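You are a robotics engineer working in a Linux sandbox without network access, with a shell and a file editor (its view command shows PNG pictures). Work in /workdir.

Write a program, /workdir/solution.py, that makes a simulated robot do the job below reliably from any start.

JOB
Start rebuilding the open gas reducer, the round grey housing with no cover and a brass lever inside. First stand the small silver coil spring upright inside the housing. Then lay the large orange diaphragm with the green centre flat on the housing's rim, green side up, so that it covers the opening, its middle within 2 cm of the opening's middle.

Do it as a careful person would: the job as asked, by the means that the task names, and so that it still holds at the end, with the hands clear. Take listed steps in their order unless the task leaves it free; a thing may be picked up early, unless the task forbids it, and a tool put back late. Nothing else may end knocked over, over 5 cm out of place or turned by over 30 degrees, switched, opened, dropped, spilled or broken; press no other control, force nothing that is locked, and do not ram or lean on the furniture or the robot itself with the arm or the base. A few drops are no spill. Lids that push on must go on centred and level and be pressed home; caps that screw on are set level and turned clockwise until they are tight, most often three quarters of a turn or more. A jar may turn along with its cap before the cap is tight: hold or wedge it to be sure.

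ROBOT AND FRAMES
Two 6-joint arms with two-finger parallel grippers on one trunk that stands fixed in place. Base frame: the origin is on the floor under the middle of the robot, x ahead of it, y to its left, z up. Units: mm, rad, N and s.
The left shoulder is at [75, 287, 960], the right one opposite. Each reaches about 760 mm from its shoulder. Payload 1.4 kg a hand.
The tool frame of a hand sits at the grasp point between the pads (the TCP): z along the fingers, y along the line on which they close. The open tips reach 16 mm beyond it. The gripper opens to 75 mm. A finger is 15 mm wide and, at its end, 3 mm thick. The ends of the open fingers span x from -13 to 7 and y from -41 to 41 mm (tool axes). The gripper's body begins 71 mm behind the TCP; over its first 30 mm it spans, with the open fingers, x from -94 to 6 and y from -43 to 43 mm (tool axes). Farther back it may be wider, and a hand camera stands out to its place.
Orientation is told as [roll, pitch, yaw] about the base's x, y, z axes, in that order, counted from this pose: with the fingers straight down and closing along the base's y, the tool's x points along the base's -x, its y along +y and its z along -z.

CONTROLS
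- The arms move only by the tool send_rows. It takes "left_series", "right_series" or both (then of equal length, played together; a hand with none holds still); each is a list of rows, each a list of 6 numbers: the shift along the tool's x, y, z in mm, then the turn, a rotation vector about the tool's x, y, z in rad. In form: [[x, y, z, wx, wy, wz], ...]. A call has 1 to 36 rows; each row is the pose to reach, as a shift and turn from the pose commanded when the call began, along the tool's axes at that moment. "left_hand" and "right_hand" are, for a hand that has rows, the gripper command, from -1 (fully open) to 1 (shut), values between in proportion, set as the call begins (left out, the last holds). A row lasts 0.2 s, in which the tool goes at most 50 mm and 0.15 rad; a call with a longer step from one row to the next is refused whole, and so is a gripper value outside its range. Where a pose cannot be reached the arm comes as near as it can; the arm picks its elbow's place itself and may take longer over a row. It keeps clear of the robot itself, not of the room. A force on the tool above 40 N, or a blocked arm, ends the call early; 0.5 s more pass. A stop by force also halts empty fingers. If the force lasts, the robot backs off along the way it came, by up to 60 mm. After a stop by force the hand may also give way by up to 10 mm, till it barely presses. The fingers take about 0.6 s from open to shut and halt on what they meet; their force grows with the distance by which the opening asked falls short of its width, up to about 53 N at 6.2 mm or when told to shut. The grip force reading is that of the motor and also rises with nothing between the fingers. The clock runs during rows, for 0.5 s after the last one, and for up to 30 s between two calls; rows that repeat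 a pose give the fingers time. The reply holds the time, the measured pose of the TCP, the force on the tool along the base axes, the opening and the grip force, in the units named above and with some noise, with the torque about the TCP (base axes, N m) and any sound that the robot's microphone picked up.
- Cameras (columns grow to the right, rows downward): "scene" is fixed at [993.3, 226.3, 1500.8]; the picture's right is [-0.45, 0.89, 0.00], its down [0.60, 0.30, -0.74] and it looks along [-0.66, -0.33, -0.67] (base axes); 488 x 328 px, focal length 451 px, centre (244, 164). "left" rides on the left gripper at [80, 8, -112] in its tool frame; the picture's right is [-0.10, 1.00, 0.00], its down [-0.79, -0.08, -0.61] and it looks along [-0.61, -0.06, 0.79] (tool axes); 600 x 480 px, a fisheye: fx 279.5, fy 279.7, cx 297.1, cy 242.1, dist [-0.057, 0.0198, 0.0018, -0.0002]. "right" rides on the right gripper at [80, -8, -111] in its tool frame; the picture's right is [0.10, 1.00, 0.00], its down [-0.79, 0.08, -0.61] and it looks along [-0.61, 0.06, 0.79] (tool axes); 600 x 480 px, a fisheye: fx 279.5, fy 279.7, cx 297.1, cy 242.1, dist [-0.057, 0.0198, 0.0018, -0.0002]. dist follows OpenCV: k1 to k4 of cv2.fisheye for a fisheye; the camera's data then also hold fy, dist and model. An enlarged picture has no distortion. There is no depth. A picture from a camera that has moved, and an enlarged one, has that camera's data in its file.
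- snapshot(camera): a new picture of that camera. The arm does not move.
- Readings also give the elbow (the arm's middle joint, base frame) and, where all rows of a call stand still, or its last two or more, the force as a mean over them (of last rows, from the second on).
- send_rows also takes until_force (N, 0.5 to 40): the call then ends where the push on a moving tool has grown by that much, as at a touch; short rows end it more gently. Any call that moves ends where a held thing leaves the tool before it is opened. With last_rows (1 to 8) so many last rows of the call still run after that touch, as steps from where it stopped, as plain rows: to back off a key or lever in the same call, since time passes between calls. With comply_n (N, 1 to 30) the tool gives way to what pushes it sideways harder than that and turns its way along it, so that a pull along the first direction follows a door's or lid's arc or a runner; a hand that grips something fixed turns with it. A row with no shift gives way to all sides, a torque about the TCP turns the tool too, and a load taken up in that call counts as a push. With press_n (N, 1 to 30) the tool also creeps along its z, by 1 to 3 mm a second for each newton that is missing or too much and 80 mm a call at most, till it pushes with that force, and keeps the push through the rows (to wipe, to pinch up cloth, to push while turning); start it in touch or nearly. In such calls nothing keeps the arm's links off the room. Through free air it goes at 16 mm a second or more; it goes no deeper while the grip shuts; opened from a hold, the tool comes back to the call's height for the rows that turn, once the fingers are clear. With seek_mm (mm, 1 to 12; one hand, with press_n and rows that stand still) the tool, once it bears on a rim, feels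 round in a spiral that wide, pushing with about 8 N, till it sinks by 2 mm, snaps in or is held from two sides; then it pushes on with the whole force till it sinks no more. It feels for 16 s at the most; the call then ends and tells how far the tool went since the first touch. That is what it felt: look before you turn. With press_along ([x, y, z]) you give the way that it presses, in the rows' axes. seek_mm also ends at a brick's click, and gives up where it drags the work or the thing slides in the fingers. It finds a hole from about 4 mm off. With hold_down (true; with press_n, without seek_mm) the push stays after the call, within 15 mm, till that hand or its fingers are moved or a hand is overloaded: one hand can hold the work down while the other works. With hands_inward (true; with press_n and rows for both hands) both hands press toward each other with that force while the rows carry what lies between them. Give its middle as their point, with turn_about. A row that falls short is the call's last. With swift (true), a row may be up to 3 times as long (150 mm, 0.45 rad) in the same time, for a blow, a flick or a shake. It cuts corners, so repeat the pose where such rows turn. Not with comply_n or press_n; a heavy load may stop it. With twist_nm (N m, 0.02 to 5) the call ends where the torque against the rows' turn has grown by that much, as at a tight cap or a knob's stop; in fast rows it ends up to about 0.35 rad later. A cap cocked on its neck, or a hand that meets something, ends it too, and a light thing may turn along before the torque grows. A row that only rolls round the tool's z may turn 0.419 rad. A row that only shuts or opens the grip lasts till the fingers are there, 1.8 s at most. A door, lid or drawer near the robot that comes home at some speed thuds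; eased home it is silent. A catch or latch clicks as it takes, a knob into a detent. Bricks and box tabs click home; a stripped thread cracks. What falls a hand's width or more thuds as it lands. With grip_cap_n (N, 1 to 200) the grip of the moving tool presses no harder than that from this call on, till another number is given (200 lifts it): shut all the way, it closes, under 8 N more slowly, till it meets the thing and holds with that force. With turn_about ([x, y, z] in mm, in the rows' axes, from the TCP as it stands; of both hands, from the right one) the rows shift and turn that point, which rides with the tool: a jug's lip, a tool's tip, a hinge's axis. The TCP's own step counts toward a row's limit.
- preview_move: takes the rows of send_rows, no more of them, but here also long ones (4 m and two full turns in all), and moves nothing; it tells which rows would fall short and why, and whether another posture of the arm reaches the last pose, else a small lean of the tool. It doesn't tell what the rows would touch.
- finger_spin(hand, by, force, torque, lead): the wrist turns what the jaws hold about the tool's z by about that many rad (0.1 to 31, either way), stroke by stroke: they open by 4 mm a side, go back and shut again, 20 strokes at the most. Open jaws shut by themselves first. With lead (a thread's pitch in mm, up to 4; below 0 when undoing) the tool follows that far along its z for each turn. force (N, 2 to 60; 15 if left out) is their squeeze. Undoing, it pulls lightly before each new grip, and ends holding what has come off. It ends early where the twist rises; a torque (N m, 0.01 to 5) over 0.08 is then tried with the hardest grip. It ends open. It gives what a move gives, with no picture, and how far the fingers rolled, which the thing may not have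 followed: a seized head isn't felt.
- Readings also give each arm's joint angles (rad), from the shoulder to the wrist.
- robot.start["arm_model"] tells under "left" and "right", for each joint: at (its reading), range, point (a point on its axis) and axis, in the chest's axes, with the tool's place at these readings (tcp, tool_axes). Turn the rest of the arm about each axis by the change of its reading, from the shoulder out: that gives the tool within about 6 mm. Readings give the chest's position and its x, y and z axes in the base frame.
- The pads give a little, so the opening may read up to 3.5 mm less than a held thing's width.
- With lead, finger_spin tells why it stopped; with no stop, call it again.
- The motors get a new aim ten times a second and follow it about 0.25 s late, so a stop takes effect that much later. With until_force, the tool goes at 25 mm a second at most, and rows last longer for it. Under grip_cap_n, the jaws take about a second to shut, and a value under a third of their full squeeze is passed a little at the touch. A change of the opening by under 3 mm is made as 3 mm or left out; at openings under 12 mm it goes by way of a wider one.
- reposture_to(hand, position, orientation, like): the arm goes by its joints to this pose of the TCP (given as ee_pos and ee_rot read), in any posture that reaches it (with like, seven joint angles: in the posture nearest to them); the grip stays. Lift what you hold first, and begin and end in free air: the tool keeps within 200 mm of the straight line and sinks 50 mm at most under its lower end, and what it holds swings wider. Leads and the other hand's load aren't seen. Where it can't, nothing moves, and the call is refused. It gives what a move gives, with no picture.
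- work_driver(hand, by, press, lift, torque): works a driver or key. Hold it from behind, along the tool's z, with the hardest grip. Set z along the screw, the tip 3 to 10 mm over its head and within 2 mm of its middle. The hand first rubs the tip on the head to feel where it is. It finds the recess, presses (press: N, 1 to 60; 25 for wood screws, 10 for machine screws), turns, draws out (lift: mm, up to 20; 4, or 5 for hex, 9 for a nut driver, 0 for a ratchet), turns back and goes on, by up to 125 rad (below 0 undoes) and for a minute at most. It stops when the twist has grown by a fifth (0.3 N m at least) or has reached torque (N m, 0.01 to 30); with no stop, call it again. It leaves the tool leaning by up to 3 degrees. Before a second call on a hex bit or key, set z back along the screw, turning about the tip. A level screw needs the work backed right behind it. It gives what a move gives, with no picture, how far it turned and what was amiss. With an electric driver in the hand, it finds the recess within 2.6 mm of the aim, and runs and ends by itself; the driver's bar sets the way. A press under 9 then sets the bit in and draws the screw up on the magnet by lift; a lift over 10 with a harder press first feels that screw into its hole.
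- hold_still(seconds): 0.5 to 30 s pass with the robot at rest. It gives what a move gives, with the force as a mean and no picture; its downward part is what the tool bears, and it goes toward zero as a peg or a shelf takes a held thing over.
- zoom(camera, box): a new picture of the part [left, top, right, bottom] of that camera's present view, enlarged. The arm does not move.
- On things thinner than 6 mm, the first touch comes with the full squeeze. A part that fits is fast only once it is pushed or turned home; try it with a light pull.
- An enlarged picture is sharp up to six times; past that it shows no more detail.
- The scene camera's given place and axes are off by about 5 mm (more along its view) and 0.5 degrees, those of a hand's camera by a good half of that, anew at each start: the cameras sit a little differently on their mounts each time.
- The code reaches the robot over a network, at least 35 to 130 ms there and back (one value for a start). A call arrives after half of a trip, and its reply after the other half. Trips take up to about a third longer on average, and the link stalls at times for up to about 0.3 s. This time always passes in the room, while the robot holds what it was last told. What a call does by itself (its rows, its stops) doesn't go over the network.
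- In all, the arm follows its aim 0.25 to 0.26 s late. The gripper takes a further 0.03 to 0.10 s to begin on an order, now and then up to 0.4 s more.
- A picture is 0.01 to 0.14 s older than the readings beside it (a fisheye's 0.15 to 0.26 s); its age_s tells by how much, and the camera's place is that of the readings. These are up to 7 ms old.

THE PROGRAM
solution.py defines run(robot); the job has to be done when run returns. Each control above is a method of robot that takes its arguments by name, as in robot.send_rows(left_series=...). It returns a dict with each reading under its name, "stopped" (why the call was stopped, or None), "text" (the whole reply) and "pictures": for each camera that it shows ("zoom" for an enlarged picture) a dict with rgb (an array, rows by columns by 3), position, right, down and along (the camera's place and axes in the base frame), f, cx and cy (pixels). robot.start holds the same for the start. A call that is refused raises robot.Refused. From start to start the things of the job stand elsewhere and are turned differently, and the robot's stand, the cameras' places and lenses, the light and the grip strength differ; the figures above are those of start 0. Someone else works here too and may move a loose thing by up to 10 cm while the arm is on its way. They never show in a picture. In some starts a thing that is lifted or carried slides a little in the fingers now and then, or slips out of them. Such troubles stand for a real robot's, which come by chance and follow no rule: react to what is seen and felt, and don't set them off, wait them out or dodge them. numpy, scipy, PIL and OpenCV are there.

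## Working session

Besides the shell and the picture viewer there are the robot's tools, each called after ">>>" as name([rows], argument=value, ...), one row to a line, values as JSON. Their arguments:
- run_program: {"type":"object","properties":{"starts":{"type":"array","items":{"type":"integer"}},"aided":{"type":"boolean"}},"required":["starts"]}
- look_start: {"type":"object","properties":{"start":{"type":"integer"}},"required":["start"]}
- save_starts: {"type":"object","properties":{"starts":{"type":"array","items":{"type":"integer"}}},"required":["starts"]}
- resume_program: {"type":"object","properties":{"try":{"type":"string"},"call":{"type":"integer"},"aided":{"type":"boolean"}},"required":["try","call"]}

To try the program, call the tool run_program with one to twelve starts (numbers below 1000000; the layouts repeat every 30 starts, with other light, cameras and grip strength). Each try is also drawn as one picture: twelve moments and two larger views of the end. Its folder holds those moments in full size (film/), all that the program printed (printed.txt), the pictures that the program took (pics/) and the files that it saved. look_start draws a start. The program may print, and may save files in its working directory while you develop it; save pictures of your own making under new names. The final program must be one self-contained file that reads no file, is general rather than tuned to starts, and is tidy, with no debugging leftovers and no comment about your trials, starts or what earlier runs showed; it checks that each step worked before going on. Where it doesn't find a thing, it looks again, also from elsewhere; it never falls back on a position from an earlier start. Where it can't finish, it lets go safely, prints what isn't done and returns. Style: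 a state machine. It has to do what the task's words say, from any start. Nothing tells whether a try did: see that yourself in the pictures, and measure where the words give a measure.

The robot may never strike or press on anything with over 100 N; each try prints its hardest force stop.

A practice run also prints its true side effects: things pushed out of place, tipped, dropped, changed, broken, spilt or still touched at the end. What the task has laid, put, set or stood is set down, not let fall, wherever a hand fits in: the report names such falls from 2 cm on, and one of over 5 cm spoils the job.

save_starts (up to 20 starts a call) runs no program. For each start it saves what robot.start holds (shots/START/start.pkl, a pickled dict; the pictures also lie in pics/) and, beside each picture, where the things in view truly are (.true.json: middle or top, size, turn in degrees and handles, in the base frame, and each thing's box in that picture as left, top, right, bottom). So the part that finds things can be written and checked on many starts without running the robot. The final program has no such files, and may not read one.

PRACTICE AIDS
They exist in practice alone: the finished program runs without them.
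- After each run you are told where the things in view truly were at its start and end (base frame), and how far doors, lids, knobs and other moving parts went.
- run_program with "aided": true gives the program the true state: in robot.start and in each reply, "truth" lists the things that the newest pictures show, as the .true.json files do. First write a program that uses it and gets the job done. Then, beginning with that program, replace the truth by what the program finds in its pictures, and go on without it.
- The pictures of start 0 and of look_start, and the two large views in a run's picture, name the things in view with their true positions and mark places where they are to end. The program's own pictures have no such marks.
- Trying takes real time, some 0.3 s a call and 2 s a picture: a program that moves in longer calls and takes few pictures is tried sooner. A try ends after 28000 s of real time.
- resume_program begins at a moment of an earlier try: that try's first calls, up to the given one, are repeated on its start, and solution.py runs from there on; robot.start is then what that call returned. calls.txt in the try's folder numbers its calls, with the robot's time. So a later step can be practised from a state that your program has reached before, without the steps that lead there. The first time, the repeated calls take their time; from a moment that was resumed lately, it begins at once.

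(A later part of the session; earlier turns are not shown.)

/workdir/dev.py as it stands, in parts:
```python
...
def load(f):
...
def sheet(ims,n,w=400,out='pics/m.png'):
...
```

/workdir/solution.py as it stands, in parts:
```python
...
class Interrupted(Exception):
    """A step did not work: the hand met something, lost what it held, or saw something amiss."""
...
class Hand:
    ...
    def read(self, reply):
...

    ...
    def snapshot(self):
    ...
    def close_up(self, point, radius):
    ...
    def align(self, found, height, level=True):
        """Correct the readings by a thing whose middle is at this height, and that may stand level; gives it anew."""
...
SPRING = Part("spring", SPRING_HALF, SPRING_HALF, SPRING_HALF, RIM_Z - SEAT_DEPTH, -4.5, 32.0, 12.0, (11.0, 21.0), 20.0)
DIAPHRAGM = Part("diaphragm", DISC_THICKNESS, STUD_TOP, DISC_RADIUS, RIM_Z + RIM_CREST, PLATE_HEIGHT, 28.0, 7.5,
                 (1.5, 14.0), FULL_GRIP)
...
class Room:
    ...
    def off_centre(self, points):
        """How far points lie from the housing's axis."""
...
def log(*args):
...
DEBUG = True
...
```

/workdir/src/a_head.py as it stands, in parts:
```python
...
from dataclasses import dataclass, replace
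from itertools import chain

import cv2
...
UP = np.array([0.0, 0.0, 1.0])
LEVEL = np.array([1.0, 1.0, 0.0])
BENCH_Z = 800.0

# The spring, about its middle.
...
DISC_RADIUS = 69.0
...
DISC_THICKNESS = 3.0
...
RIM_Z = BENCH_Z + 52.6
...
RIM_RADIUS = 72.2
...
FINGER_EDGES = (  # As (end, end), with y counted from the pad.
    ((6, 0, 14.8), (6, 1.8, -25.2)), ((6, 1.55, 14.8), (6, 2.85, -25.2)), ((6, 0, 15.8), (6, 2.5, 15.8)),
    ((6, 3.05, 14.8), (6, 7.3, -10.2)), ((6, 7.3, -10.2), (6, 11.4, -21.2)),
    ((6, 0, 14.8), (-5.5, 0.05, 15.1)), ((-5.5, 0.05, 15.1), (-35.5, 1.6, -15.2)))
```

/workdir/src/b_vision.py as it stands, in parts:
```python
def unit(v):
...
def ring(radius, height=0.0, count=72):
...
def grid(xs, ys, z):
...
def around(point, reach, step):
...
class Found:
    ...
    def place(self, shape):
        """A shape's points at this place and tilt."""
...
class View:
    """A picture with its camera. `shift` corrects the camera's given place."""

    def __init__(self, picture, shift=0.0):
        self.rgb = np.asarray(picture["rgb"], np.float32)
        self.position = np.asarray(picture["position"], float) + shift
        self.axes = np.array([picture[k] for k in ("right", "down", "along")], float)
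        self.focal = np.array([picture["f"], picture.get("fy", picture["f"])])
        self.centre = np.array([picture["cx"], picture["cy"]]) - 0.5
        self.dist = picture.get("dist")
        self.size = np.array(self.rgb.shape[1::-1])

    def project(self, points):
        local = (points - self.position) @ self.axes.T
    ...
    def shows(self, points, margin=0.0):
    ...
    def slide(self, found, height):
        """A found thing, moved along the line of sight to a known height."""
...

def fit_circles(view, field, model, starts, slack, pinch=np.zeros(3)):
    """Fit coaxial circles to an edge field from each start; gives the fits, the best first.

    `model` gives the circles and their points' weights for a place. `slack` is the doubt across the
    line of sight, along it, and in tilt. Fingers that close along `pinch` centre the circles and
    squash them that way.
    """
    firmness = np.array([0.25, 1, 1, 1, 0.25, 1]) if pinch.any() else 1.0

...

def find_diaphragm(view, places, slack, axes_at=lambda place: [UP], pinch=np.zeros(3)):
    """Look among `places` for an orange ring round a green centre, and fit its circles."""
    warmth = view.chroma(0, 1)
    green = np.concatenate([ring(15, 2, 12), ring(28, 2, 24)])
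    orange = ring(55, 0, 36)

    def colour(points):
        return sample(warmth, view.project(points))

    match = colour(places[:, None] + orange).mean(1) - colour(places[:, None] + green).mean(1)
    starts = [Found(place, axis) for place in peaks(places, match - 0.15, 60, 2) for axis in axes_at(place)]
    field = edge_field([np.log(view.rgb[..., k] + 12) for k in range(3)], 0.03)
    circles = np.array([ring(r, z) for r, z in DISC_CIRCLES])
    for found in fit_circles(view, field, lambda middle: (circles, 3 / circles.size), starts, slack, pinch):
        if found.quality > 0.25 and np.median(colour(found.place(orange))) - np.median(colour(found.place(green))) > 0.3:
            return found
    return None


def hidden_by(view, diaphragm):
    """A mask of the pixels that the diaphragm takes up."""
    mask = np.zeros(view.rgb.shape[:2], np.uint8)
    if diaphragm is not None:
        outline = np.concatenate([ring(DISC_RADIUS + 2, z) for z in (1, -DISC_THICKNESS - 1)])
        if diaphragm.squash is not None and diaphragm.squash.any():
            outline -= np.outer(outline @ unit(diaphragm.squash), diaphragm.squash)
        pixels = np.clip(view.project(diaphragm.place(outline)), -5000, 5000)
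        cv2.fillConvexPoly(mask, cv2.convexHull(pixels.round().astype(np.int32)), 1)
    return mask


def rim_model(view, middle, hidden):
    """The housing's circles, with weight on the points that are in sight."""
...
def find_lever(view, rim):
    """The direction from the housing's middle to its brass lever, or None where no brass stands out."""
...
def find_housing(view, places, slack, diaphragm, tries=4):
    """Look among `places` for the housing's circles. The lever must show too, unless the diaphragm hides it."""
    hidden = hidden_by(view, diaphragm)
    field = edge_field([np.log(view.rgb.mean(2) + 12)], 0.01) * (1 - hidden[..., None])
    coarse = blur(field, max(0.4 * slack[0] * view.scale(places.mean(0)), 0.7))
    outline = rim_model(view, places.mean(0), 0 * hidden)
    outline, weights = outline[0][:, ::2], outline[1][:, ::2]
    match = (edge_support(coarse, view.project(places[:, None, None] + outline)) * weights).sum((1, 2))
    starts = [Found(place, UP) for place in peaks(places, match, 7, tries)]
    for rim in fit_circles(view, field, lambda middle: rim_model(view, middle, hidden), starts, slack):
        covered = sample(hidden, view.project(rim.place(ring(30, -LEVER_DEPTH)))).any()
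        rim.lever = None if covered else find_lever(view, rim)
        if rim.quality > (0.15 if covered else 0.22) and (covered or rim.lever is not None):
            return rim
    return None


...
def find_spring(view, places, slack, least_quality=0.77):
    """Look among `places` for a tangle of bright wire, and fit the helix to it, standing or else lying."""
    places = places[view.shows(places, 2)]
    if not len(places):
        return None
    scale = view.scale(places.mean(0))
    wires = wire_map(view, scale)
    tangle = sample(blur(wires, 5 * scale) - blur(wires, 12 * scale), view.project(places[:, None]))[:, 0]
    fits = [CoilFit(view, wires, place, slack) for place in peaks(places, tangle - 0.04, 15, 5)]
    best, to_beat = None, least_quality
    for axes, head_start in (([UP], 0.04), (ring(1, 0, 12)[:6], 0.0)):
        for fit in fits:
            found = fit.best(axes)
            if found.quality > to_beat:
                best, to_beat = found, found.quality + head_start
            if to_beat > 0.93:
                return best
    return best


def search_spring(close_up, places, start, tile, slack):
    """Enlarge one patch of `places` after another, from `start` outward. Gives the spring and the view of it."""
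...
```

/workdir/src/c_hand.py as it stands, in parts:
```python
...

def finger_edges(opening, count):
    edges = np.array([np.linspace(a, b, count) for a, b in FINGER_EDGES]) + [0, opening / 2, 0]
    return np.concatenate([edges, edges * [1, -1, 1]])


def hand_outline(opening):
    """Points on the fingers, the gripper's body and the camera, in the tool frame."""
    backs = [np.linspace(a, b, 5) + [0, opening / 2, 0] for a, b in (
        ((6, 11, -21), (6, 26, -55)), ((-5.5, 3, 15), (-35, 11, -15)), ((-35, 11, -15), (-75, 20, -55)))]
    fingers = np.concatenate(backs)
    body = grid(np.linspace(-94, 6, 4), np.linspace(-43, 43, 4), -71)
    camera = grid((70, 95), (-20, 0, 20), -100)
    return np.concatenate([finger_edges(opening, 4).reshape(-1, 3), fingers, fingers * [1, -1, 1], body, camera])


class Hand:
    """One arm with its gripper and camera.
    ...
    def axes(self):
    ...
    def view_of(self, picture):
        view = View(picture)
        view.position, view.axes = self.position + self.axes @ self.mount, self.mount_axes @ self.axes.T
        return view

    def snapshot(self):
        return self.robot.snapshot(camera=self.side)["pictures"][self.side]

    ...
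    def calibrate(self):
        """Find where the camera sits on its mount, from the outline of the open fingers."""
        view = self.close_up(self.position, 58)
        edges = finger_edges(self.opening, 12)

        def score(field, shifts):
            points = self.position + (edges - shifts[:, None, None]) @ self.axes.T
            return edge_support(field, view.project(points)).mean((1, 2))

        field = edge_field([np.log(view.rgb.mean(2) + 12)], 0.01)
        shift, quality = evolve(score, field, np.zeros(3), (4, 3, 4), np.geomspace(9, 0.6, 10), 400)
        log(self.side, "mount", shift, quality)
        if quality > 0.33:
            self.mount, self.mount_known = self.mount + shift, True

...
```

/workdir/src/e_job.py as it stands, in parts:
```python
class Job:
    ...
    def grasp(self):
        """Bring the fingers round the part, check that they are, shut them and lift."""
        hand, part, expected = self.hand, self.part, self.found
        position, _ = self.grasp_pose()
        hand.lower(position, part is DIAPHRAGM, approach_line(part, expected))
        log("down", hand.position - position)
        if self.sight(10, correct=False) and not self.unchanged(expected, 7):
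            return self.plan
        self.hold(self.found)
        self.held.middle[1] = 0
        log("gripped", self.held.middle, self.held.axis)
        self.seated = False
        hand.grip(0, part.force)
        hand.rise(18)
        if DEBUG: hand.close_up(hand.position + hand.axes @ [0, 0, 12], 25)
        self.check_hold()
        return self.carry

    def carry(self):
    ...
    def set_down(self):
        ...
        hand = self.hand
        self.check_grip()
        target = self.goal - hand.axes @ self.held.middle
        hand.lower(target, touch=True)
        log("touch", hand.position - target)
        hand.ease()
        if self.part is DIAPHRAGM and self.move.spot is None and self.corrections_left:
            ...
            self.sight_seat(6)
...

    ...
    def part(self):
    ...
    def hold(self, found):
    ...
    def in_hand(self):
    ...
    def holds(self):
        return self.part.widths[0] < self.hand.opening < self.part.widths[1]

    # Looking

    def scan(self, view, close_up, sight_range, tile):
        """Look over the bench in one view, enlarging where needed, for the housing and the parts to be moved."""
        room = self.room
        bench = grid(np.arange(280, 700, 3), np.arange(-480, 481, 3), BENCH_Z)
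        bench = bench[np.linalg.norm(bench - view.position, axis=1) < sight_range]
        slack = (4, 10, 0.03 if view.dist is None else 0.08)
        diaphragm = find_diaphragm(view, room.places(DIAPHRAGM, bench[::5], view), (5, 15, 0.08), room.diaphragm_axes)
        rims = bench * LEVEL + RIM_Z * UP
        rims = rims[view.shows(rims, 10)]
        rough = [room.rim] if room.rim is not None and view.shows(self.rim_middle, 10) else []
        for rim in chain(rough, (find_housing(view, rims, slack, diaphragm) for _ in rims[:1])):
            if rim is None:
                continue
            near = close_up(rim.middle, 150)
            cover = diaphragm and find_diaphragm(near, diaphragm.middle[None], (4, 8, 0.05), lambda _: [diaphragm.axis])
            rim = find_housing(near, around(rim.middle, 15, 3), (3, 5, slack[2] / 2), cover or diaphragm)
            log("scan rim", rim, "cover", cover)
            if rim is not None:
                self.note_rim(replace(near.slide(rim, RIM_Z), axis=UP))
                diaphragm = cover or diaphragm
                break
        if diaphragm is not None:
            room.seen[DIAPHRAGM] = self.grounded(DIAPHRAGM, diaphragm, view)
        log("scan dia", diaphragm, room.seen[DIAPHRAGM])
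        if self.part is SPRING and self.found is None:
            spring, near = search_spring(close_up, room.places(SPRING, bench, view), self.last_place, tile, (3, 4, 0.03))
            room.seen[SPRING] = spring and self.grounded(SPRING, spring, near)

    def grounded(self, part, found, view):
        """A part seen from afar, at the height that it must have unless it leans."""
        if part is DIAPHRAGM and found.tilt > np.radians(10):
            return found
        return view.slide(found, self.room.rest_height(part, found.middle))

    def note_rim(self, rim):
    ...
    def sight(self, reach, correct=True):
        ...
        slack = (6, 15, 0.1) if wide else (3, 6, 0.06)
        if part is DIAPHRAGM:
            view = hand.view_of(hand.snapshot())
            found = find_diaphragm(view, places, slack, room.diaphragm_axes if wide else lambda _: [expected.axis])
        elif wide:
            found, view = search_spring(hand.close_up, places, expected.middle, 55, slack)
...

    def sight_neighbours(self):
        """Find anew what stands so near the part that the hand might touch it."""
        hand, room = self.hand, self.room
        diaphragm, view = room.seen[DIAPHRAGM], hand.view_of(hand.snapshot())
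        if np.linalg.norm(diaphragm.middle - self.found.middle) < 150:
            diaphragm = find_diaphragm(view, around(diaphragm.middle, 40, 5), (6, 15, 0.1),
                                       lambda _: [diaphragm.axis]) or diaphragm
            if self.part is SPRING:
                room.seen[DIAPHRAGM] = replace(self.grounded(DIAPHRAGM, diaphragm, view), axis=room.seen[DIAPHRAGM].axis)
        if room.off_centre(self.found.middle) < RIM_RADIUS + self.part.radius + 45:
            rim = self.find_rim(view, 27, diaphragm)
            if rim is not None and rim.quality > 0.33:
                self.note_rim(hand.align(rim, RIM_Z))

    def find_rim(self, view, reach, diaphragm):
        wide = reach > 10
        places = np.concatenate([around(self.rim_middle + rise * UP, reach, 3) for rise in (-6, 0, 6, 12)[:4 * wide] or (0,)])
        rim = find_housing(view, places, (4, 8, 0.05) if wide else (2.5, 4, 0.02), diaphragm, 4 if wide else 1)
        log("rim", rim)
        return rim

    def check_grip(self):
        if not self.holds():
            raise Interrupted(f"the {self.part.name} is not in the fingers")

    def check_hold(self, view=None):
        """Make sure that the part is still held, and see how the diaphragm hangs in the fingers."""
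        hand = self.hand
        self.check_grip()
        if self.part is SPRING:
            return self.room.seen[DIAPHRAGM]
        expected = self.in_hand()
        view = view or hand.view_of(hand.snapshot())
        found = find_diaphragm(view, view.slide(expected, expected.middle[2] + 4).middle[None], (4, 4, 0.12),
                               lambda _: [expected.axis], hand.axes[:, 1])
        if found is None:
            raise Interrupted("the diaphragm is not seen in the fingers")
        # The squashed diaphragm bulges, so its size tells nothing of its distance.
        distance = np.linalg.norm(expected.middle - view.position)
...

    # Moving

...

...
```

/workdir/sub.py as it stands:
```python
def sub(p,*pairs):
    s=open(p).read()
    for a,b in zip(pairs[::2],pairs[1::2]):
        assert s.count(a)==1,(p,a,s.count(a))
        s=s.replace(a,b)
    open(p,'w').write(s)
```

View /workdir/pics/m.png

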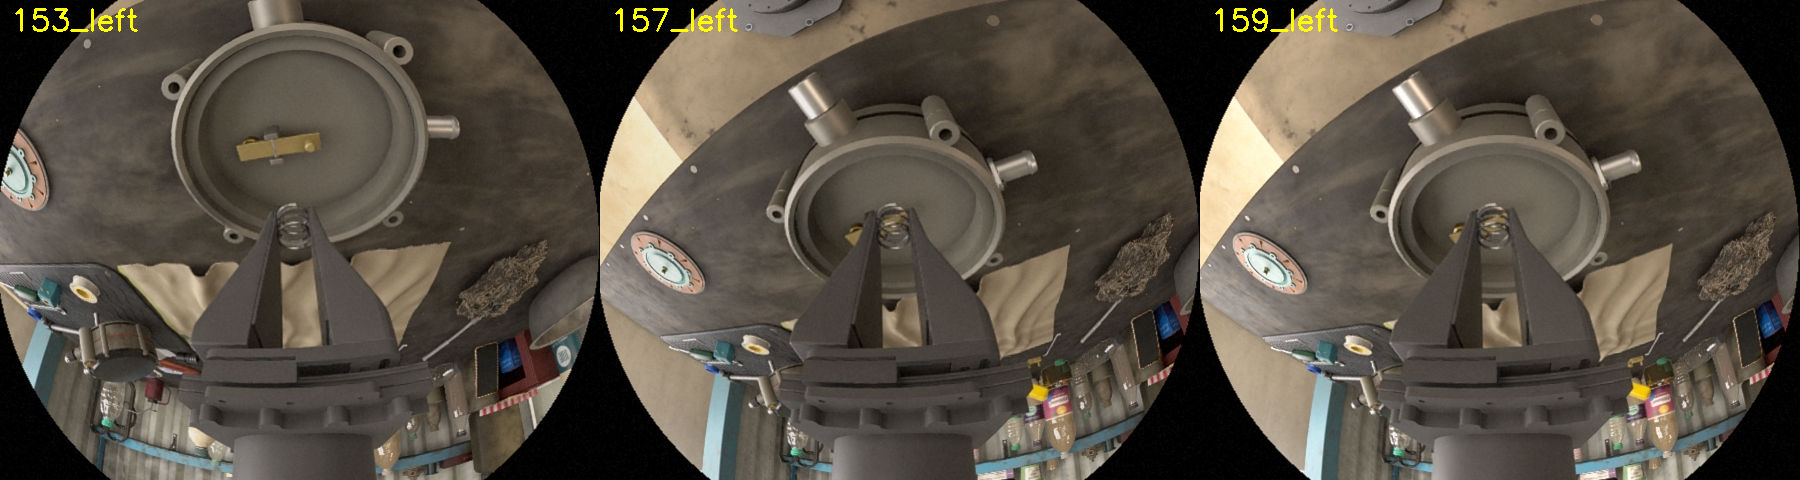

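```bash
cd /workdir && cat > tmp.py <<'EOF'
from sub import sub
sub("src/c_hand.py",
'''def hand_outline(opening):
    """Points on the fingers, the gripper's body and the camera, in the tool frame."""
    backs = [np.linspace(a, b, 5) + [0, opening / 2, 0] for a, b in (
        ((6, 11, -21), (6, 26, -55)), ((-5.5, 3, 15), (-35, 11, -15)), ((-35, 11, -15), (-75, 20, -55)))]
    fingers = np.concatenate(backs)
    body = grid(np.linspace(-94, 6, 4), np.linspace(-43, 43, 4), -71)
    camera = grid((70, 95), (-20, 0, 20), -100)
    return np.concatenate([finger_edges(opening, 4).reshape(-1, 3), fingers, fingers * [1, -1, 1], body, camera])
''',
'''def hand_outline(opening):
    """Points on the fingers, the gripper's body and the camera, in the tool frame."""
    body = grid(np.linspace(-94, 6, 4), np.linspace(-43, 43, 4), -71)
    camera = grid((70, 95), (-20, 0, 20), -100)
    return np.concatenate([finger_lines(FINGER_EDGES + FINGER_BACKS, opening, 5).reshape(-1, 3), body, camera])
''',
'''def finger_edges(opening, count):
    edges = np.array([np.linspace(a, b, count) for a, b in FINGER_EDGES]) + [0, opening / 2, 0]
    return np.concatenate([edges, edges * [1, -1, 1]])
''',
'''def finger_lines(lines, opening, count):
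    """Points along these lines on the one finger, then on the other, in the tool frame."""
    points = np.array([np.linspace(a, b, count) for a, b in lines]) + [0, opening / 2, 0]
    return np.concatenate([points, points * [1, -1, 1]])
''',
'''finger_edges(self.opening, 12)''', '''finger_lines(FINGER_EDGES, self.opening, 12)''',
'''self.mount_axes @ self.axes.T
        return view
''', '''self.mount_axes @ self.axes.T
        fingers = finger_lines(FINGER_EDGES + FINGER_BACKS, self.opening, 2).reshape(2, -1, 3)
        view.blinds = list(self.position + fingers @ self.axes.T)
        return view
''')
sub("src/a_head.py",
'''((-5.5, 0.05, 15.1), (-35.5, 1.6, -15.2)))
''', '''((-5.5, 0.05, 15.1), (-35.5, 1.6, -15.2)))
FINGER_BACKS = (((6, 11, -21), (6, 26, -55)), ((-5.5, 3, 15), (-35, 11, -15)), ((-35, 11, -15), (-75, 20, -55)))
''')
sub("src/b_vision.py",
'''    """A picture with its camera. `shift` corrects the camera's given place."""

    def __init__(self, picture, shift=0.0):
''', '''    """A picture with its camera. `blinds` are the outlines of things known to stand in the way."""

    def __init__(self, picture):
''',
'''np.asarray(picture["position"], float) + shift''', '''np.asarray(picture["position"], float)''',
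'''        self.size = np.array(self.rgb.shape[1::-1])
''', '''        self.size = np.array(self.rgb.shape[1::-1])
        self.blinds = []
''',
'''def hidden_by(view, diaphragm):
    """A mask of the pixels that the diaphragm takes up."""
    mask = np.zeros(view.rgb.shape[:2], np.uint8)
    if diaphragm is not None:
        outline = np.concatenate([ring(DISC_RADIUS + 2, z) for z in (1, -DISC_THICKNESS - 1)])
        if diaphragm.squash is not None and diaphragm.squash.any():
            outline -= np.outer(outline @ unit(diaphragm.squash), diaphragm.squash)
        pixels = np.clip(view.project(diaphragm.place(outline)), -5000, 5000)
        cv2.fillConvexPoly(mask, cv2.convexHull(pixels.round().astype(np.int32)), 1)
    return mask
''',
'''def hidden_mask(view, diaphragm):
    """The pixels that the fingers and the diaphragm take up."""
    blinds = list(view.blinds)
    if diaphragm is not None:
        outline = np.concatenate([ring(DISC_RADIUS + 2, z) for z in (1, -DISC_THICKNESS - 1)])
        if diaphragm.squash is not None and diaphragm.squash.any():
            outline -= np.outer(outline @ unit(diaphragm.squash), diaphragm.squash)
        blinds.append(diaphragm.place(outline))
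    mask = np.zeros(view.rgb.shape[:2], np.uint8)
    for outline in blinds:
        pixels = np.clip(view.project(outline), -5000, 5000)
        cv2.fillConvexPoly(mask, cv2.convexHull(pixels.round().astype(np.int32)), 1)
    return mask
''',
'''The lever must show too, unless the diaphragm hides it."""
    hidden = hidden_by(view, diaphragm)''', '''The lever must show too, unless it may be hidden."""
    hidden = hidden_mask(view, diaphragm)''')
EOF
python3 tmp.py; mv src/g_sab.py ./g_sab.py; sh build.sh; python3 - <<'EOF'
from dev import *
import solution as S
c=load('runs/026_start19/pics/159_left.png'); v=S.View(c)
c0=pickle.load(open('shots/19/start.pkl','rb'))
class R: start=c0
h=S.Hand(R,'left')
ax=(h.mount_axes.T@v.axes).T; pos=v.position-ax@h.mount
h.read_position,h.read_axes,h.opening=pos,ax,16.
v=h.view_of(c); m=S.hidden_mask(v,None)
im=c['rgb'].copy(); im[m>0,0]=160
print(S.find_housing(v,S.around(np.array([443,174,852.6]),6,3),(2.5,4,.02),None,1))
sheet([im],1,700)
EOF
```

```text
<[441.25 174.23 860.65] ax[-0.01 -0.    1.  ] q0.50>
```

View /workdir/pics/m.png

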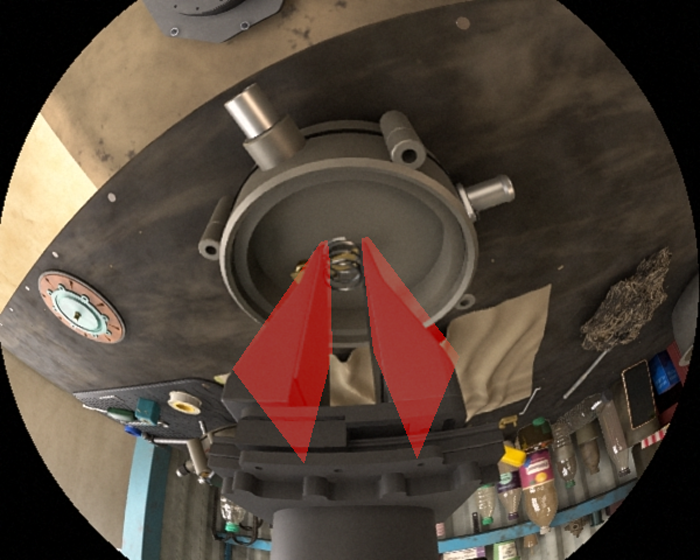

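```bash
cd /workdir && cat > tmp.py <<'EOF'
from sub import sub
sub("src/a_head.py", "from itertools import chain\n", "")
s=open("src/e_job.py").read()
a=s.index("    def scan(self, view"); b=s.index("    def grounded(")
s=s[:a]+'''    def scan(self, view, close_up, sight_range, tile):
        """Look over the bench in one view, enlarging where needed, for the housing and the parts to be moved."""
        room = self.room
        bench = grid(np.arange(280, 700, 3), np.arange(-480, 481, 3), BENCH_Z)
        bench = bench[np.linalg.norm(bench - view.position, axis=1) < sight_range]
        diaphragm = find_diaphragm(view, room.places(DIAPHRAGM, bench[::5], view), (5, 15, 0.08), room.diaphragm_axes)
        tilt_slack = 0.03 if view.dist is None else 0.08
        for guess in self.housing_guesses(view, bench, tilt_slack, diaphragm):
            near = close_up(guess.middle, 150)
            closer = diaphragm and refind_diaphragm(near, diaphragm, 0, (4, 8, 0.05)) or diaphragm
            rim = find_housing(near, around(guess.middle, 15, 3), (3, 5, tilt_slack / 2), closer)
            log("scan rim", rim, "cover", closer)
            if rim is not None:
                self.note_rim(replace(near.slide(rim, RIM_Z), axis=UP))
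                diaphragm = closer
                break
        if diaphragm is not None:
            room.seen[DIAPHRAGM] = self.grounded(DIAPHRAGM, diaphragm, view)
        log("scan dia", diaphragm, room.seen[DIAPHRAGM])
        if self.part is SPRING and self.found is None:
            places = room.places(SPRING, bench, view)
            spring, near = search_spring(close_up, places, self.last_place, tile, (3, 4, 0.03))
            room.seen[SPRING] = spring and self.grounded(SPRING, spring, near)

    def housing_guesses(self, view, bench, tilt_slack, diaphragm):
        """The housing as it was last seen; then as a search of the whole view finds it."""
        if self.room.rim is not None and view.shows(self.rim_middle, 10):
            yield self.room.rim
        places = bench * LEVEL + RIM_Z * UP
        rim = find_housing(view, places[view.shows(places, 10)], (4, 10, tilt_slack), diaphragm)
        if rim is not None:
            yield rim

'''+s[b:]
a=s.index("    def sight_neighbours("); b=s.index("    # Moving")
s=s[:a]+'''    def sight_neighbours(self):
        """Find anew what stands so near the part that the hand might touch it."""
        hand, room = self.hand, self.room
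        diaphragm, view = room.seen[DIAPHRAGM], hand.view_of(hand.snapshot())
        if np.linalg.norm(diaphragm.middle - self.found.middle) < 150:
            diaphragm = refind_diaphragm(view, diaphragm, 40, (6, 15, 0.1)) or diaphragm
            if self.part is SPRING:
                room.seen[DIAPHRAGM].middle = self.grounded(DIAPHRAGM, diaphragm, view).middle
        if room.off_centre(self.found.middle) < RIM_RADIUS + self.part.radius + 45:
            rim = refind_housing(view, room.rim, 27, diaphragm)
            if rim is not None and rim.quality > 0.33:
                self.note_rim(hand.align(rim, RIM_Z))

    def sight_held_diaphragm(self, view):
        """See how the diaphragm hangs in the fingers. Squashed, it bulges, so its size tells nothing of its range."""
        expected = self.in_hand()
        start = view.slide(expected, expected.middle[2] + 4)
        found = refind_diaphragm(view, start, 0, (4, 4, 0.12), self.hand.axes[:, 1])
        if found is None:
            raise Interrupted("the diaphragm is not seen in the fingers")
        distance = np.linalg.norm(expected.middle - view.position)
        self.hold(replace(found, middle=view.position + distance * unit(found.middle - view.position)))
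        log("held", self.held.middle, self.held.axis, "q", found.quality, "squash", np.linalg.norm(found.squash))
        return found

    def sight_seat(self, reach):
        """Look at the housing past the held part, and correct the hand by it."""
        self.check_grip()
        hand, room = self.hand, self.room
        view = hand.view_of(hand.snapshot())
        diaphragm = self.sight_held_diaphragm(view) if self.part is DIAPHRAGM else room.seen[DIAPHRAGM]
        rim = refind_housing(view, room.rim, reach, diaphragm) or refind_housing(view, room.rim, 45, diaphragm)
        if rim is None:
            raise Interrupted("the housing is not where it was")
        self.note_rim(hand.align(rim, RIM_Z))
        log("   ->", self.rim_middle, "lift", hand.lift[2], np.degrees(Rotation.from_matrix(hand.skew).as_rotvec()))

'''+s[b:]
open("src/e_job.py","w").write(s)
sub("src/e_job.py",
'''        self.check_hold()
        return self.carry
''', '''        self.check_grip()
        if part is DIAPHRAGM:
            self.sight_held_diaphragm(hand.view_of(hand.snapshot()))
        return self.carry
''',
'''        return self.part.widths[0] < self.hand.opening < self.part.widths[1]
''', '''        return self.part.widths[0] < self.hand.opening < self.part.widths[1]

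    def check_grip(self):
        if not self.holds():
            raise Interrupted(f"the {self.part.name} is not in the fingers")
''',
'''        if DEBUG: hand.close_up(hand.position + hand.axes @ [0, 0, 12], 25)
''', '')
sub("src/b_vision.py",
'''def find_diaphragm(view, places, slack, axes_at=lambda place: [UP], pinch=np.zeros(3)):
    """Look among `places` for an orange ring round a green centre, and fit its circles."""
''', '''def find_diaphragm(view, places, slack, axes_at, pinch=NO_PINCH):
    """Look among `places` for an orange ring round a green centre, and fit its circles, tilted as `axes_at` says."""
''',
'''def fit_circles(view, field, model, starts, slack, pinch=np.zeros(3)):''', '''def fit_circles(view, field, model, starts, slack, pinch=NO_PINCH):''',
'''        if found.quality > 0.25 and np.median(colour(found.place(orange))) - np.median(colour(found.place(green))) > 0.3:
            return found
    return None
''', '''        contrast = np.median(colour(found.place(orange))) - np.median(colour(found.place(green)))
        if found.quality > 0.25 and contrast > 0.3:
            return found
    return None


def refind_diaphragm(view, expected, reach, slack, pinch=NO_PINCH):
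    return find_diaphragm(view, around(expected.middle, reach, 5), slack, lambda place: [expected.axis], pinch)
''',
'''    hidden = hidden_mask(view, diaphragm)
''', '''    if not len(places):
        return None
    hidden = hidden_mask(view, diaphragm)
''',
'''    outline = rim_model(view, places.mean(0), 0 * hidden)
    outline, weights = outline[0][:, ::2], outline[1][:, ::2]
''', '''    outline, weights = (array[:, ::2] for array in rim_model(view, places.mean(0), 0 * hidden))
''',
'''            return rim
    return None
''', '''            return rim
    return None


def refind_housing(view, expected, reach, diaphragm):
    """Look for the housing about where it is expected; with a wide reach, at several heights too."""
    if reach < 10:
        return find_housing(view, around(expected.middle, reach, 3), (2.5, 4, 0.02), diaphragm, tries=1)
    places = np.concatenate([around(expected.middle + rise * UP, reach, 3) for rise in (-6, 0, 6, 12)])
    return find_housing(view, places, (4, 8, 0.05), diaphragm)
''',
'''        rim.lever = None if covered else find_lever(view, rim)
''', '''        rim.lever = None if covered else find_lever(view, rim)
        log("rim", rim, covered, rim.lever)
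''')
sub("src/a_head.py", '''BENCH_Z = 800.0
''', '''NO_PINCH = np.zeros(3)
BENCH_Z = 800.0
''')
sub("src/e_job.py",
'''        if part is DIAPHRAGM:
            view = hand.view_of(hand.snapshot())
            found = find_diaphragm(view, places, slack, room.diaphragm_axes if wide else lambda _: [expected.axis])
''', '''        if part is DIAPHRAGM:
            view = hand.view_of(hand.snapshot())
            found = find_diaphragm(view, places, slack, room.diaphragm_axes if wide else lambda place: [expected.axis])
''')
EOF
python3 tmp.py; cat > final.sh <<'EOF'
cd /workdir; cat src/[a-e]_*.py | grep -vE '^\s*log\(' > solution.py; python3 -m py_compile solution.py
EOF
sh final.sh; awk 'length>120{print FILENAME": "FNR": "length}' solution.py; python3 -m pyflakes solution.py 2>&1 | head; sh build.sh
```

```text
python3.13: No module named pyflakes
```

>>> run_program(starts=[46,47,48,49,50,51,52,53,54,55,56,57])

```text
start 46: the program ran to its end; ended at 163 s after 117 calls; force stops 0; side effects: none; picture: runs/027_start46/film.png
truly, at the start (base frame, mm): idle spring middle [448.0, -66.0, 808.0], turned -8.0 degrees; reducer two top [476.0, 145.0, 830.0], turned -118.0 degrees; orange diaphragm middle [462.0, -196.0, 808.0], turned 23.0 degrees; open reducer rim top [476.0, 145.0, 854.0], turned -83.0 degrees; reducer valve lever middle [482.0, 155.0, 840.0], turned to -0.0 degrees (shut 0.0, open 14.0); flat gas reducer middle [474.0, 128.0, 827.0], turned -118.0 degrees
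truly, at the end (base frame, mm): reducer two top [476.0, 145.0, 830.0], turned -118.0 degrees; orange diaphragm middle [477.0, 150.0, 863.0], turned 72.0 degrees; open reducer rim top [476.0, 145.0, 854.0], turned -83.0 degrees; flat gas reducer middle [474.0, 128.0, 827.0], turned -118.0 degrees; teal solenoid coil middle [695.0, -352.0, 825.0], turned -125.0 degrees; hex key middle [675.0, -481.0, 807.0], turned -88.0 degrees; thread tape spool middle [695.0, -240.0, 813.0], turned -80.0 degrees
truly, parts that move: reducer valve lever turns from 0 (shut) to 14 (open) degrees: -0 at the start, -0 to -0 on the way, -0 at the end
Done: the spring stands in the housing and the diaphragm lies on its rim.

start 47: the program ran to its end; ended at 112 s after 80 calls; force stops 0; side effects: none; picture: runs/027_start47/film.png
truly, at the start (base frame, mm): idle spring middle [370.0, -40.0, 808.0], turned -90.0 degrees; reducer two top [432.0, 167.0, 830.0], turned -136.0 degrees; orange diaphragm middle [400.0, -158.0, 808.0], turned 62.0 degrees; open reducer rim top [432.0, 167.0, 854.0], turned -101.0 degrees; reducer valve lever middle [441.0, 175.0, 840.0], turned to -0.0 degrees (shut 0.0, open 14.0); flat gas reducer middle [425.0, 151.0, 827.0], turned -136.0 degrees
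truly, at the end (base frame, mm): reducer two top [432.0, 167.0, 830.0], turned -136.0 degrees; orange diaphragm middle [429.0, 166.0, 863.0], turned 95.0 degrees; open reducer rim top [432.0, 167.0, 854.0], turned -101.0 degrees; flat gas reducer middle [425.0, 151.0, 827.0], turned -136.0 degrees; teal solenoid coil middle [645.0, -352.0, 825.0], turned -125.0 degrees; hex key middle [625.0, -481.0, 807.0], turned -88.0 degrees; thread tape spool middle [645.0, -240.0, 813.0], turned -80.0 degrees; black knurled idle screw middle [707.0, -281.0, 912.0], turned 168.0 degrees; cotton waste wad middle [672.0, 408.0, 820.0]
truly, parts that move: reducer valve lever turns from 0 (shut) to 14 (open) degrees: -0 at the start, -0 to -0 on the way, -0 at the end
Done: the spring stands in the housing and the diaphragm lies on its rim.

start 48: the program ran to its end; ended at 134 s after 100 calls; force stops 0; side effects: none; picture: runs/027_start48/film.png
truly, at the start (base frame, mm): idle spring middle [376.0, -96.0, 808.0], turned -131.0 degrees; reducer two top [460.0, 130.0, 830.0], turned -90.0 degrees; orange diaphragm middle [488.0, -80.0, 808.0], turned -9.0 degrees; open reducer rim top [460.0, 130.0, 854.0], turned -55.0 degrees; reducer valve lever middle [460.0, 142.0, 840.0], turned to -0.0 degrees (shut 0.0, open 14.0); flat gas reducer middle [467.0, 114.0, 827.0], turned -90.0 degrees; thread tape spool middle [645.0, -190.0, 813.0], turned -80.0 degrees; black knurled idle screw middle [707.0, -231.0, 912.0], turned 168.0 degrees; teal solenoid coil middle [645.0, -302.0, 825.0], turned -125.0 degrees
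truly, at the end (base frame, mm): reducer two top [460.0, 130.0, 830.0], turned -90.0 degrees; orange diaphragm middle [459.0, 126.0, 863.0], turned 9.0 degrees; open reducer rim top [460.0, 130.0, 854.0], turned -55.0 degrees; flat gas reducer middle [467.0, 114.0, 827.0], turned -90.0 degrees; hex key middle [625.0, -431.0, 807.0], turned -88.0 degrees; teal solenoid coil middle [645.0, -302.0, 825.0], turned -125.0 degrees; thread tape spool middle [645.0, -190.0, 813.0], turned -80.0 degrees; black knurled idle screw middle [707.0, -231.0, 912.0], turned 168.0 degrees; cotton waste wad middle [672.0, 458.0, 820.0]; green screwdriver middle [662.0, -516.0, 817.0], turned -107.0 degrees
truly, parts that move: reducer valve lever turns from 0 (shut) to 14 (open) degrees: -0 at the start, -0 to -0 on the way, -0 at the end
Done: the spring stands in the housing and the diaphragm lies on its rim.

start 49: the program ran to its end; ended at 115 s after 79 calls; force stops 0; side effects: none; picture: runs/027_start49/film.png
truly, at the start (base frame, mm): idle spring middle [448.0, 30.0, 808.0], turned 74.0 degrees; reducer two top [443.0, 177.0, 830.0], turned 94.0 degrees; orange diaphragm middle [413.0, -157.0, 808.0], turned 138.0 degrees; open reducer rim top [443.0, 177.0, 854.0], turned 129.0 degrees; reducer valve lever middle [444.0, 165.0, 840.0], turned to -0.0 degrees (shut 0.0, open 14.0); flat gas reducer middle [435.0, 192.0, 827.0], turned 94.0 degrees
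truly, at the end (base frame, mm): reducer two top [443.0, 177.0, 830.0], turned 94.0 degrees; orange diaphragm middle [446.0, 181.0, 863.0], turned 178.0 degrees; open reducer rim top [443.0, 177.0, 854.0], turned 129.0 degrees; flat gas reducer middle [435.0, 192.0, 827.0], turned 94.0 degrees; hex key middle [625.0, -431.0, 807.0], turned -88.0 degrees; teal solenoid coil middle [645.0, -302.0, 825.0], turned -125.0 degrees; thread tape spool middle [645.0, -190.0, 813.0], turned -80.0 degrees; black knurled idle screw middle [707.0, -231.0, 912.0], turned 168.0 degrees; cotton waste wad middle [672.0, 458.0, 820.0]; green screwdriver middle [662.0, -516.0, 817.0], turned -107.0 degrees
truly, parts that move: reducer valve lever turns from 0 (shut) to 14 (open) degrees: -0 at the start, -0 to -0 on the way, -0 at the end
Done: the spring stands in the housing and the diaphragm lies on its rim.

start 50: the program ran to its end; ended at 111 s after 78 calls; force stops 0; side effects: none; picture: runs/027_start50/film.png
truly, at the start (base frame, mm): idle spring middle [388.0, -118.0, 808.0], turned 116.0 degrees; reducer two top [491.0, 163.0, 830.0], turned -20.0 degrees; orange diaphragm middle [497.0, -63.0, 808.0], turned -95.0 degrees; open reducer rim top [491.0, 163.0, 854.0], turned 15.0 degrees; reducer valve lever middle [480.0, 167.0, 840.0], turned to -0.0 degrees (shut 0.0, open 14.0); flat gas reducer middle [508.0, 164.0, 827.0], turned -20.0 degrees; hex key middle [675.0, -481.0, 807.0], turned -88.0 degrees
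truly, at the end (base frame, mm): reducer two top [491.0, 163.0, 830.0], turned -20.0 degrees; orange diaphragm middle [491.0, 166.0, 863.0], turned -71.0 degrees; open reducer rim top [491.0, 163.0, 854.0], turned 15.0 degrees; flat gas reducer middle [508.0, 164.0, 827.0], turned -20.0 degrees; teal solenoid coil middle [695.0, -352.0, 825.0], turned -125.0 degrees; hex key middle [675.0, -481.0, 807.0], turned -88.0 degrees
truly, parts that move: reducer valve lever turns from 0 (shut) to 14 (open) degrees: -0 at the start, -0 to -0 on the way, -0 at the end
Done: the spring stands in the housing and the diaphragm lies on its rim.

start 51: the program ran to its end; ended at 118 s after 84 calls; force stops 0; side effects: none; picture: runs/027_start51/film.png
truly, at the start (base frame, mm): idle spring middle [420.0, 10.0, 808.0], turned -90.0 degrees; reducer two top [495.0, 240.0, 830.0], turned -107.0 degrees; orange diaphragm middle [443.0, -108.0, 808.0], turned 22.0 degrees; open reducer rim top [495.0, 240.0, 854.0], turned -72.0 degrees; reducer valve lever middle [499.0, 251.0, 840.0], turned to -0.0 degrees (shut 0.0, open 14.0); flat gas reducer middle [497.0, 223.0, 827.0], turned -107.0 degrees; hex key middle [675.0, -431.0, 807.0], turned -88.0 degrees
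truly, at the end (base frame, mm): reducer two top [495.0, 240.0, 830.0], turned -107.0 degrees; orange diaphragm middle [494.0, 247.0, 863.0], turned 68.0 degrees; open reducer rim top [495.0, 240.0, 854.0], turned -72.0 degrees; flat gas reducer middle [497.0, 223.0, 827.0], turned -107.0 degrees; hex key middle [675.0, -431.0, 807.0], turned -88.0 degrees; teal solenoid coil middle [695.0, -302.0, 825.0], turned -125.0 degrees
truly, parts that move: reducer valve lever turns from 0 (shut) to 14 (open) degrees: -0 at the start, -0 to -0 on the way, -0 at the end; probe rod slides from -85 (shut) to 0 (open) mm: -0 at the start, -0 to -0 on the way, -0 at the end
Done: the spring stands in the housing and the diaphragm lies on its rim.

start 52: the program ran to its end; ended at 157 s after 113 calls; force stops 0; side effects: none; picture: runs/027_start52/film.png
truly, at the start (base frame, mm): idle spring middle [417.0, -94.0, 808.0], turned 6.0 degrees; reducer two top [510.0, 80.0, 830.0], turned -90.0 degrees; orange diaphragm middle [528.0, -238.0, 808.0], turned 69.0 degrees; open reducer rim top [510.0, 80.0, 854.0], turned -55.0 degrees; reducer valve lever middle [510.0, 92.0, 840.0], turned to -0.0 degrees (shut 0.0, open 14.0); flat gas reducer middle [517.0, 64.0, 827.0], turned -90.0 degrees
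truly, at the end (base frame, mm): reducer two top [510.0, 80.0, 830.0], turned -90.0 degrees; orange diaphragm middle [507.0, 78.0, 863.0], turned 118.0 degrees; open reducer rim top [510.0, 80.0, 854.0], turned -55.0 degrees; flat gas reducer middle [517.0, 64.0, 827.0], turned -90.0 degrees; teal solenoid coil middle [695.0, -352.0, 825.0], turned -125.0 degrees; hex key middle [675.0, -481.0, 807.0], turned -88.0 degrees; thread tape spool middle [695.0, -240.0, 813.0], turned -80.0 degrees
truly, parts that move: reducer valve lever turns from 0 (shut) to 14 (open) degrees: -0 at the start, -0 to -0 on the way, -0 at the end
Done: the spring stands in the housing and the diaphragm lies on its rim.

start 53: the program ran to its end; ended at 160 s after 111 calls; force stops 0; side effects: none; picture: runs/027_start53/film.png
truly, at the start (base frame, mm): idle spring middle [496.0, 7.0, 808.0], turned -23.0 degrees; reducer two top [552.0, 130.0, 830.0], turned 0.0 degrees; orange diaphragm middle [585.0, -134.0, 808.0], turned 102.0 degrees; open reducer rim top [552.0, 130.0, 854.0], turned 35.0 degrees; reducer valve lever middle [540.0, 130.0, 840.0], turned to -0.0 degrees (shut 0.0, open 14.0); flat gas reducer middle [568.0, 136.0, 827.0], turned 0.0 degrees
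truly, at the end (base frame, mm): reducer two top [552.0, 130.0, 830.0], turned 0.0 degrees; orange diaphragm middle [551.0, 131.0, 863.0], turned 135.0 degrees; open reducer rim top [552.0, 130.0, 854.0], turned 35.0 degrees; flat gas reducer middle [568.0, 136.0, 827.0], turned 0.0 degrees
truly, parts that move: reducer valve lever turns from 0 (shut) to 14 (open) degrees: -0 at the start, -0 to -0 on the way, -0 at the end
Done: the spring stands in the housing and the diaphragm lies on its rim.

start 54: the program ran to its end; ended at 179 s after 128 calls; force stops 0; side effects: none; picture: runs/027_start54/film.png
truly, at the start (base frame, mm): idle spring middle [428.0, -202.0, 808.0], turned 117.0 degrees; reducer two top [466.0, 120.0, 830.0], turned 29.0 degrees; orange diaphragm middle [530.0, -160.0, 808.0], turned -90.0 degrees; open reducer rim top [466.0, 120.0, 854.0], turned 64.0 degrees; reducer valve lever middle [456.0, 114.0, 840.0], turned to -0.0 degrees (shut 0.0, open 14.0); flat gas reducer middle [477.0, 133.0, 827.0], turned 29.0 degrees
truly, at the end (base frame, mm): idle spring middle [490.0, 106.0, 838.0], turned -165.0 degrees; reducer two top [466.0, 120.0, 830.0], turned 29.0 degrees; orange diaphragm middle [463.0, 121.0, 863.0], turned -49.0 degrees; open reducer rim top [466.0, 120.0, 854.0], turned 64.0 degrees; reducer valve lever middle [456.0, 114.0, 840.0], turned to -0.0 degrees (shut 0.0, open 14.0); flat gas reducer middle [477.0, 133.0, 827.0], turned 29.0 degrees; thread tape spool middle [695.0, -290.0, 813.0], turned -80.0 degrees
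truly, parts that move: reducer valve lever turns from 0 (shut) to 14 (open) degrees: -0 at the start, -0 to -0 on the way, -0 at the end
Done: the spring stands in the housing and the diaphragm lies on its rim.

start 55: the program ran to its end; ended at 183 s after 127 calls; force stops 0; side effects: none; picture: runs/027_start55/film.png
truly, at the start (base frame, mm): idle spring middle [420.0, -128.0, 808.0], turned 120.0 degrees; reducer two top [513.0, 198.0, 830.0], turned 156.0 degrees; orange diaphragm middle [492.0, -244.0, 808.0], turned -89.0 degrees; open reducer rim top [513.0, 198.0, 854.0], turned -169.0 degrees; reducer valve lever middle [524.0, 193.0, 840.0], turned to -0.0 degrees (shut 0.0, open 14.0); flat gas reducer middle [496.0, 199.0, 827.0], turned 156.0 degrees
truly, at the end (base frame, mm): reducer two top [513.0, 198.0, 830.0], turned 156.0 degrees; orange diaphragm middle [512.0, 198.0, 863.0], turned -44.0 degrees; open reducer rim top [513.0, 198.0, 854.0], turned -169.0 degrees; flat gas reducer middle [496.0, 199.0, 827.0], turned 156.0 degrees; teal solenoid coil middle [695.0, -352.0, 825.0], turned -125.0 degrees; hex key middle [675.0, -481.0, 807.0], turned -88.0 degrees
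truly, parts that move: reducer valve lever turns from 0 (shut) to 14 (open) degrees: -0 at the start, -0 to -0 on the way, -0 at the end; probe rod slides from -85 (shut) to 0 (open) mm: -0 at the start, -0 to -0 on the way, -0 at the end
Done: the spring stands in the housing and the diaphragm lies on its rim.

start 56: the program ran to its end; ended at 164 s after 110 calls; force stops 0; side effects: none; picture: runs/027_start56/film.png
truly, at the start (base frame, mm): idle spring middle [435.0, -108.0, 808.0], turned -176.0 degrees; reducer two top [483.0, 126.0, 830.0], turned 1.0 degrees; orange diaphragm middle [543.0, -129.0, 808.0], turned 17.0 degrees; open reducer rim top [483.0, 126.0, 854.0], turned 36.0 degrees; reducer valve lever middle [471.0, 126.0, 840.0], turned to -0.0 degrees (shut 0.0, open 14.0); flat gas reducer middle [499.0, 133.0, 827.0], turned 1.0 degrees
truly, at the end (base frame, mm): reducer two top [483.0, 126.0, 830.0], turned 1.0 degrees; orange diaphragm middle [482.0, 127.0, 863.0], turned 61.0 degrees; open reducer rim top [483.0, 126.0, 854.0], turned 36.0 degrees; flat gas reducer middle [499.0, 133.0, 827.0], turned 1.0 degrees; teal solenoid coil middle [695.0, -352.0, 825.0], turned -125.0 degrees; hex key middle [675.0, -481.0, 807.0], turned -88.0 degrees; thread tape spool middle [695.0, -240.0, 813.0], turned -80.0 degrees
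truly, parts that move: reducer valve lever turns from 0 (shut) to 14 (open) degrees: -0 at the start, -0 to -0 on the way, -0 at the end
Done: the spring stands in the housing and the diaphragm lies on its rim.

start 57: the program ran to its end; ended at 166 s after 121 calls; force stops 0; side effects: none; picture: runs/027_start57/film.png
truly, at the start (base frame, mm): idle spring middle [408.0, -135.0, 808.0], turned 113.0 degrees; reducer two top [442.0, 102.0, 830.0], turned -2.0 degrees; orange diaphragm middle [533.0, -102.0, 808.0], turned -161.0 degrees; open reducer rim top [442.0, 102.0, 854.0], turned 33.0 degrees; reducer valve lever middle [430.0, 102.0, 840.0], turned to -0.0 degrees (shut 0.0, open 14.0); flat gas reducer middle [458.0, 108.0, 827.0], turned -2.0 degrees
truly, at the end (base frame, mm): idle spring middle [463.0, 81.0, 838.0], turned 118.0 degrees; reducer two top [442.0, 102.0, 830.0], turned -2.0 degrees; orange diaphragm middle [439.0, 101.0, 863.0], turned -138.0 degrees; open reducer rim top [442.0, 102.0, 854.0], turned 33.0 degrees; reducer valve lever middle [430.0, 102.0, 840.0], turned to -0.0 degrees (shut 0.0, open 14.0); flat gas reducer middle [458.0, 108.0, 827.0], turned -2.0 degrees; teal solenoid coil middle [695.0, -352.0, 825.0], turned -125.0 degrees; hex key middle [675.0, -481.0, 807.0], turned -88.0 degrees; thread tape spool middle [695.0, -240.0, 813.0], turned -80.0 degrees
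truly, parts that move: reducer valve lever turns from 0 (shut) to 14 (open) degrees: -0 at the start, -0 to -0 on the way, -0 at the end
Done: the spring stands in the housing and the diaphragm lies on its rim.
```

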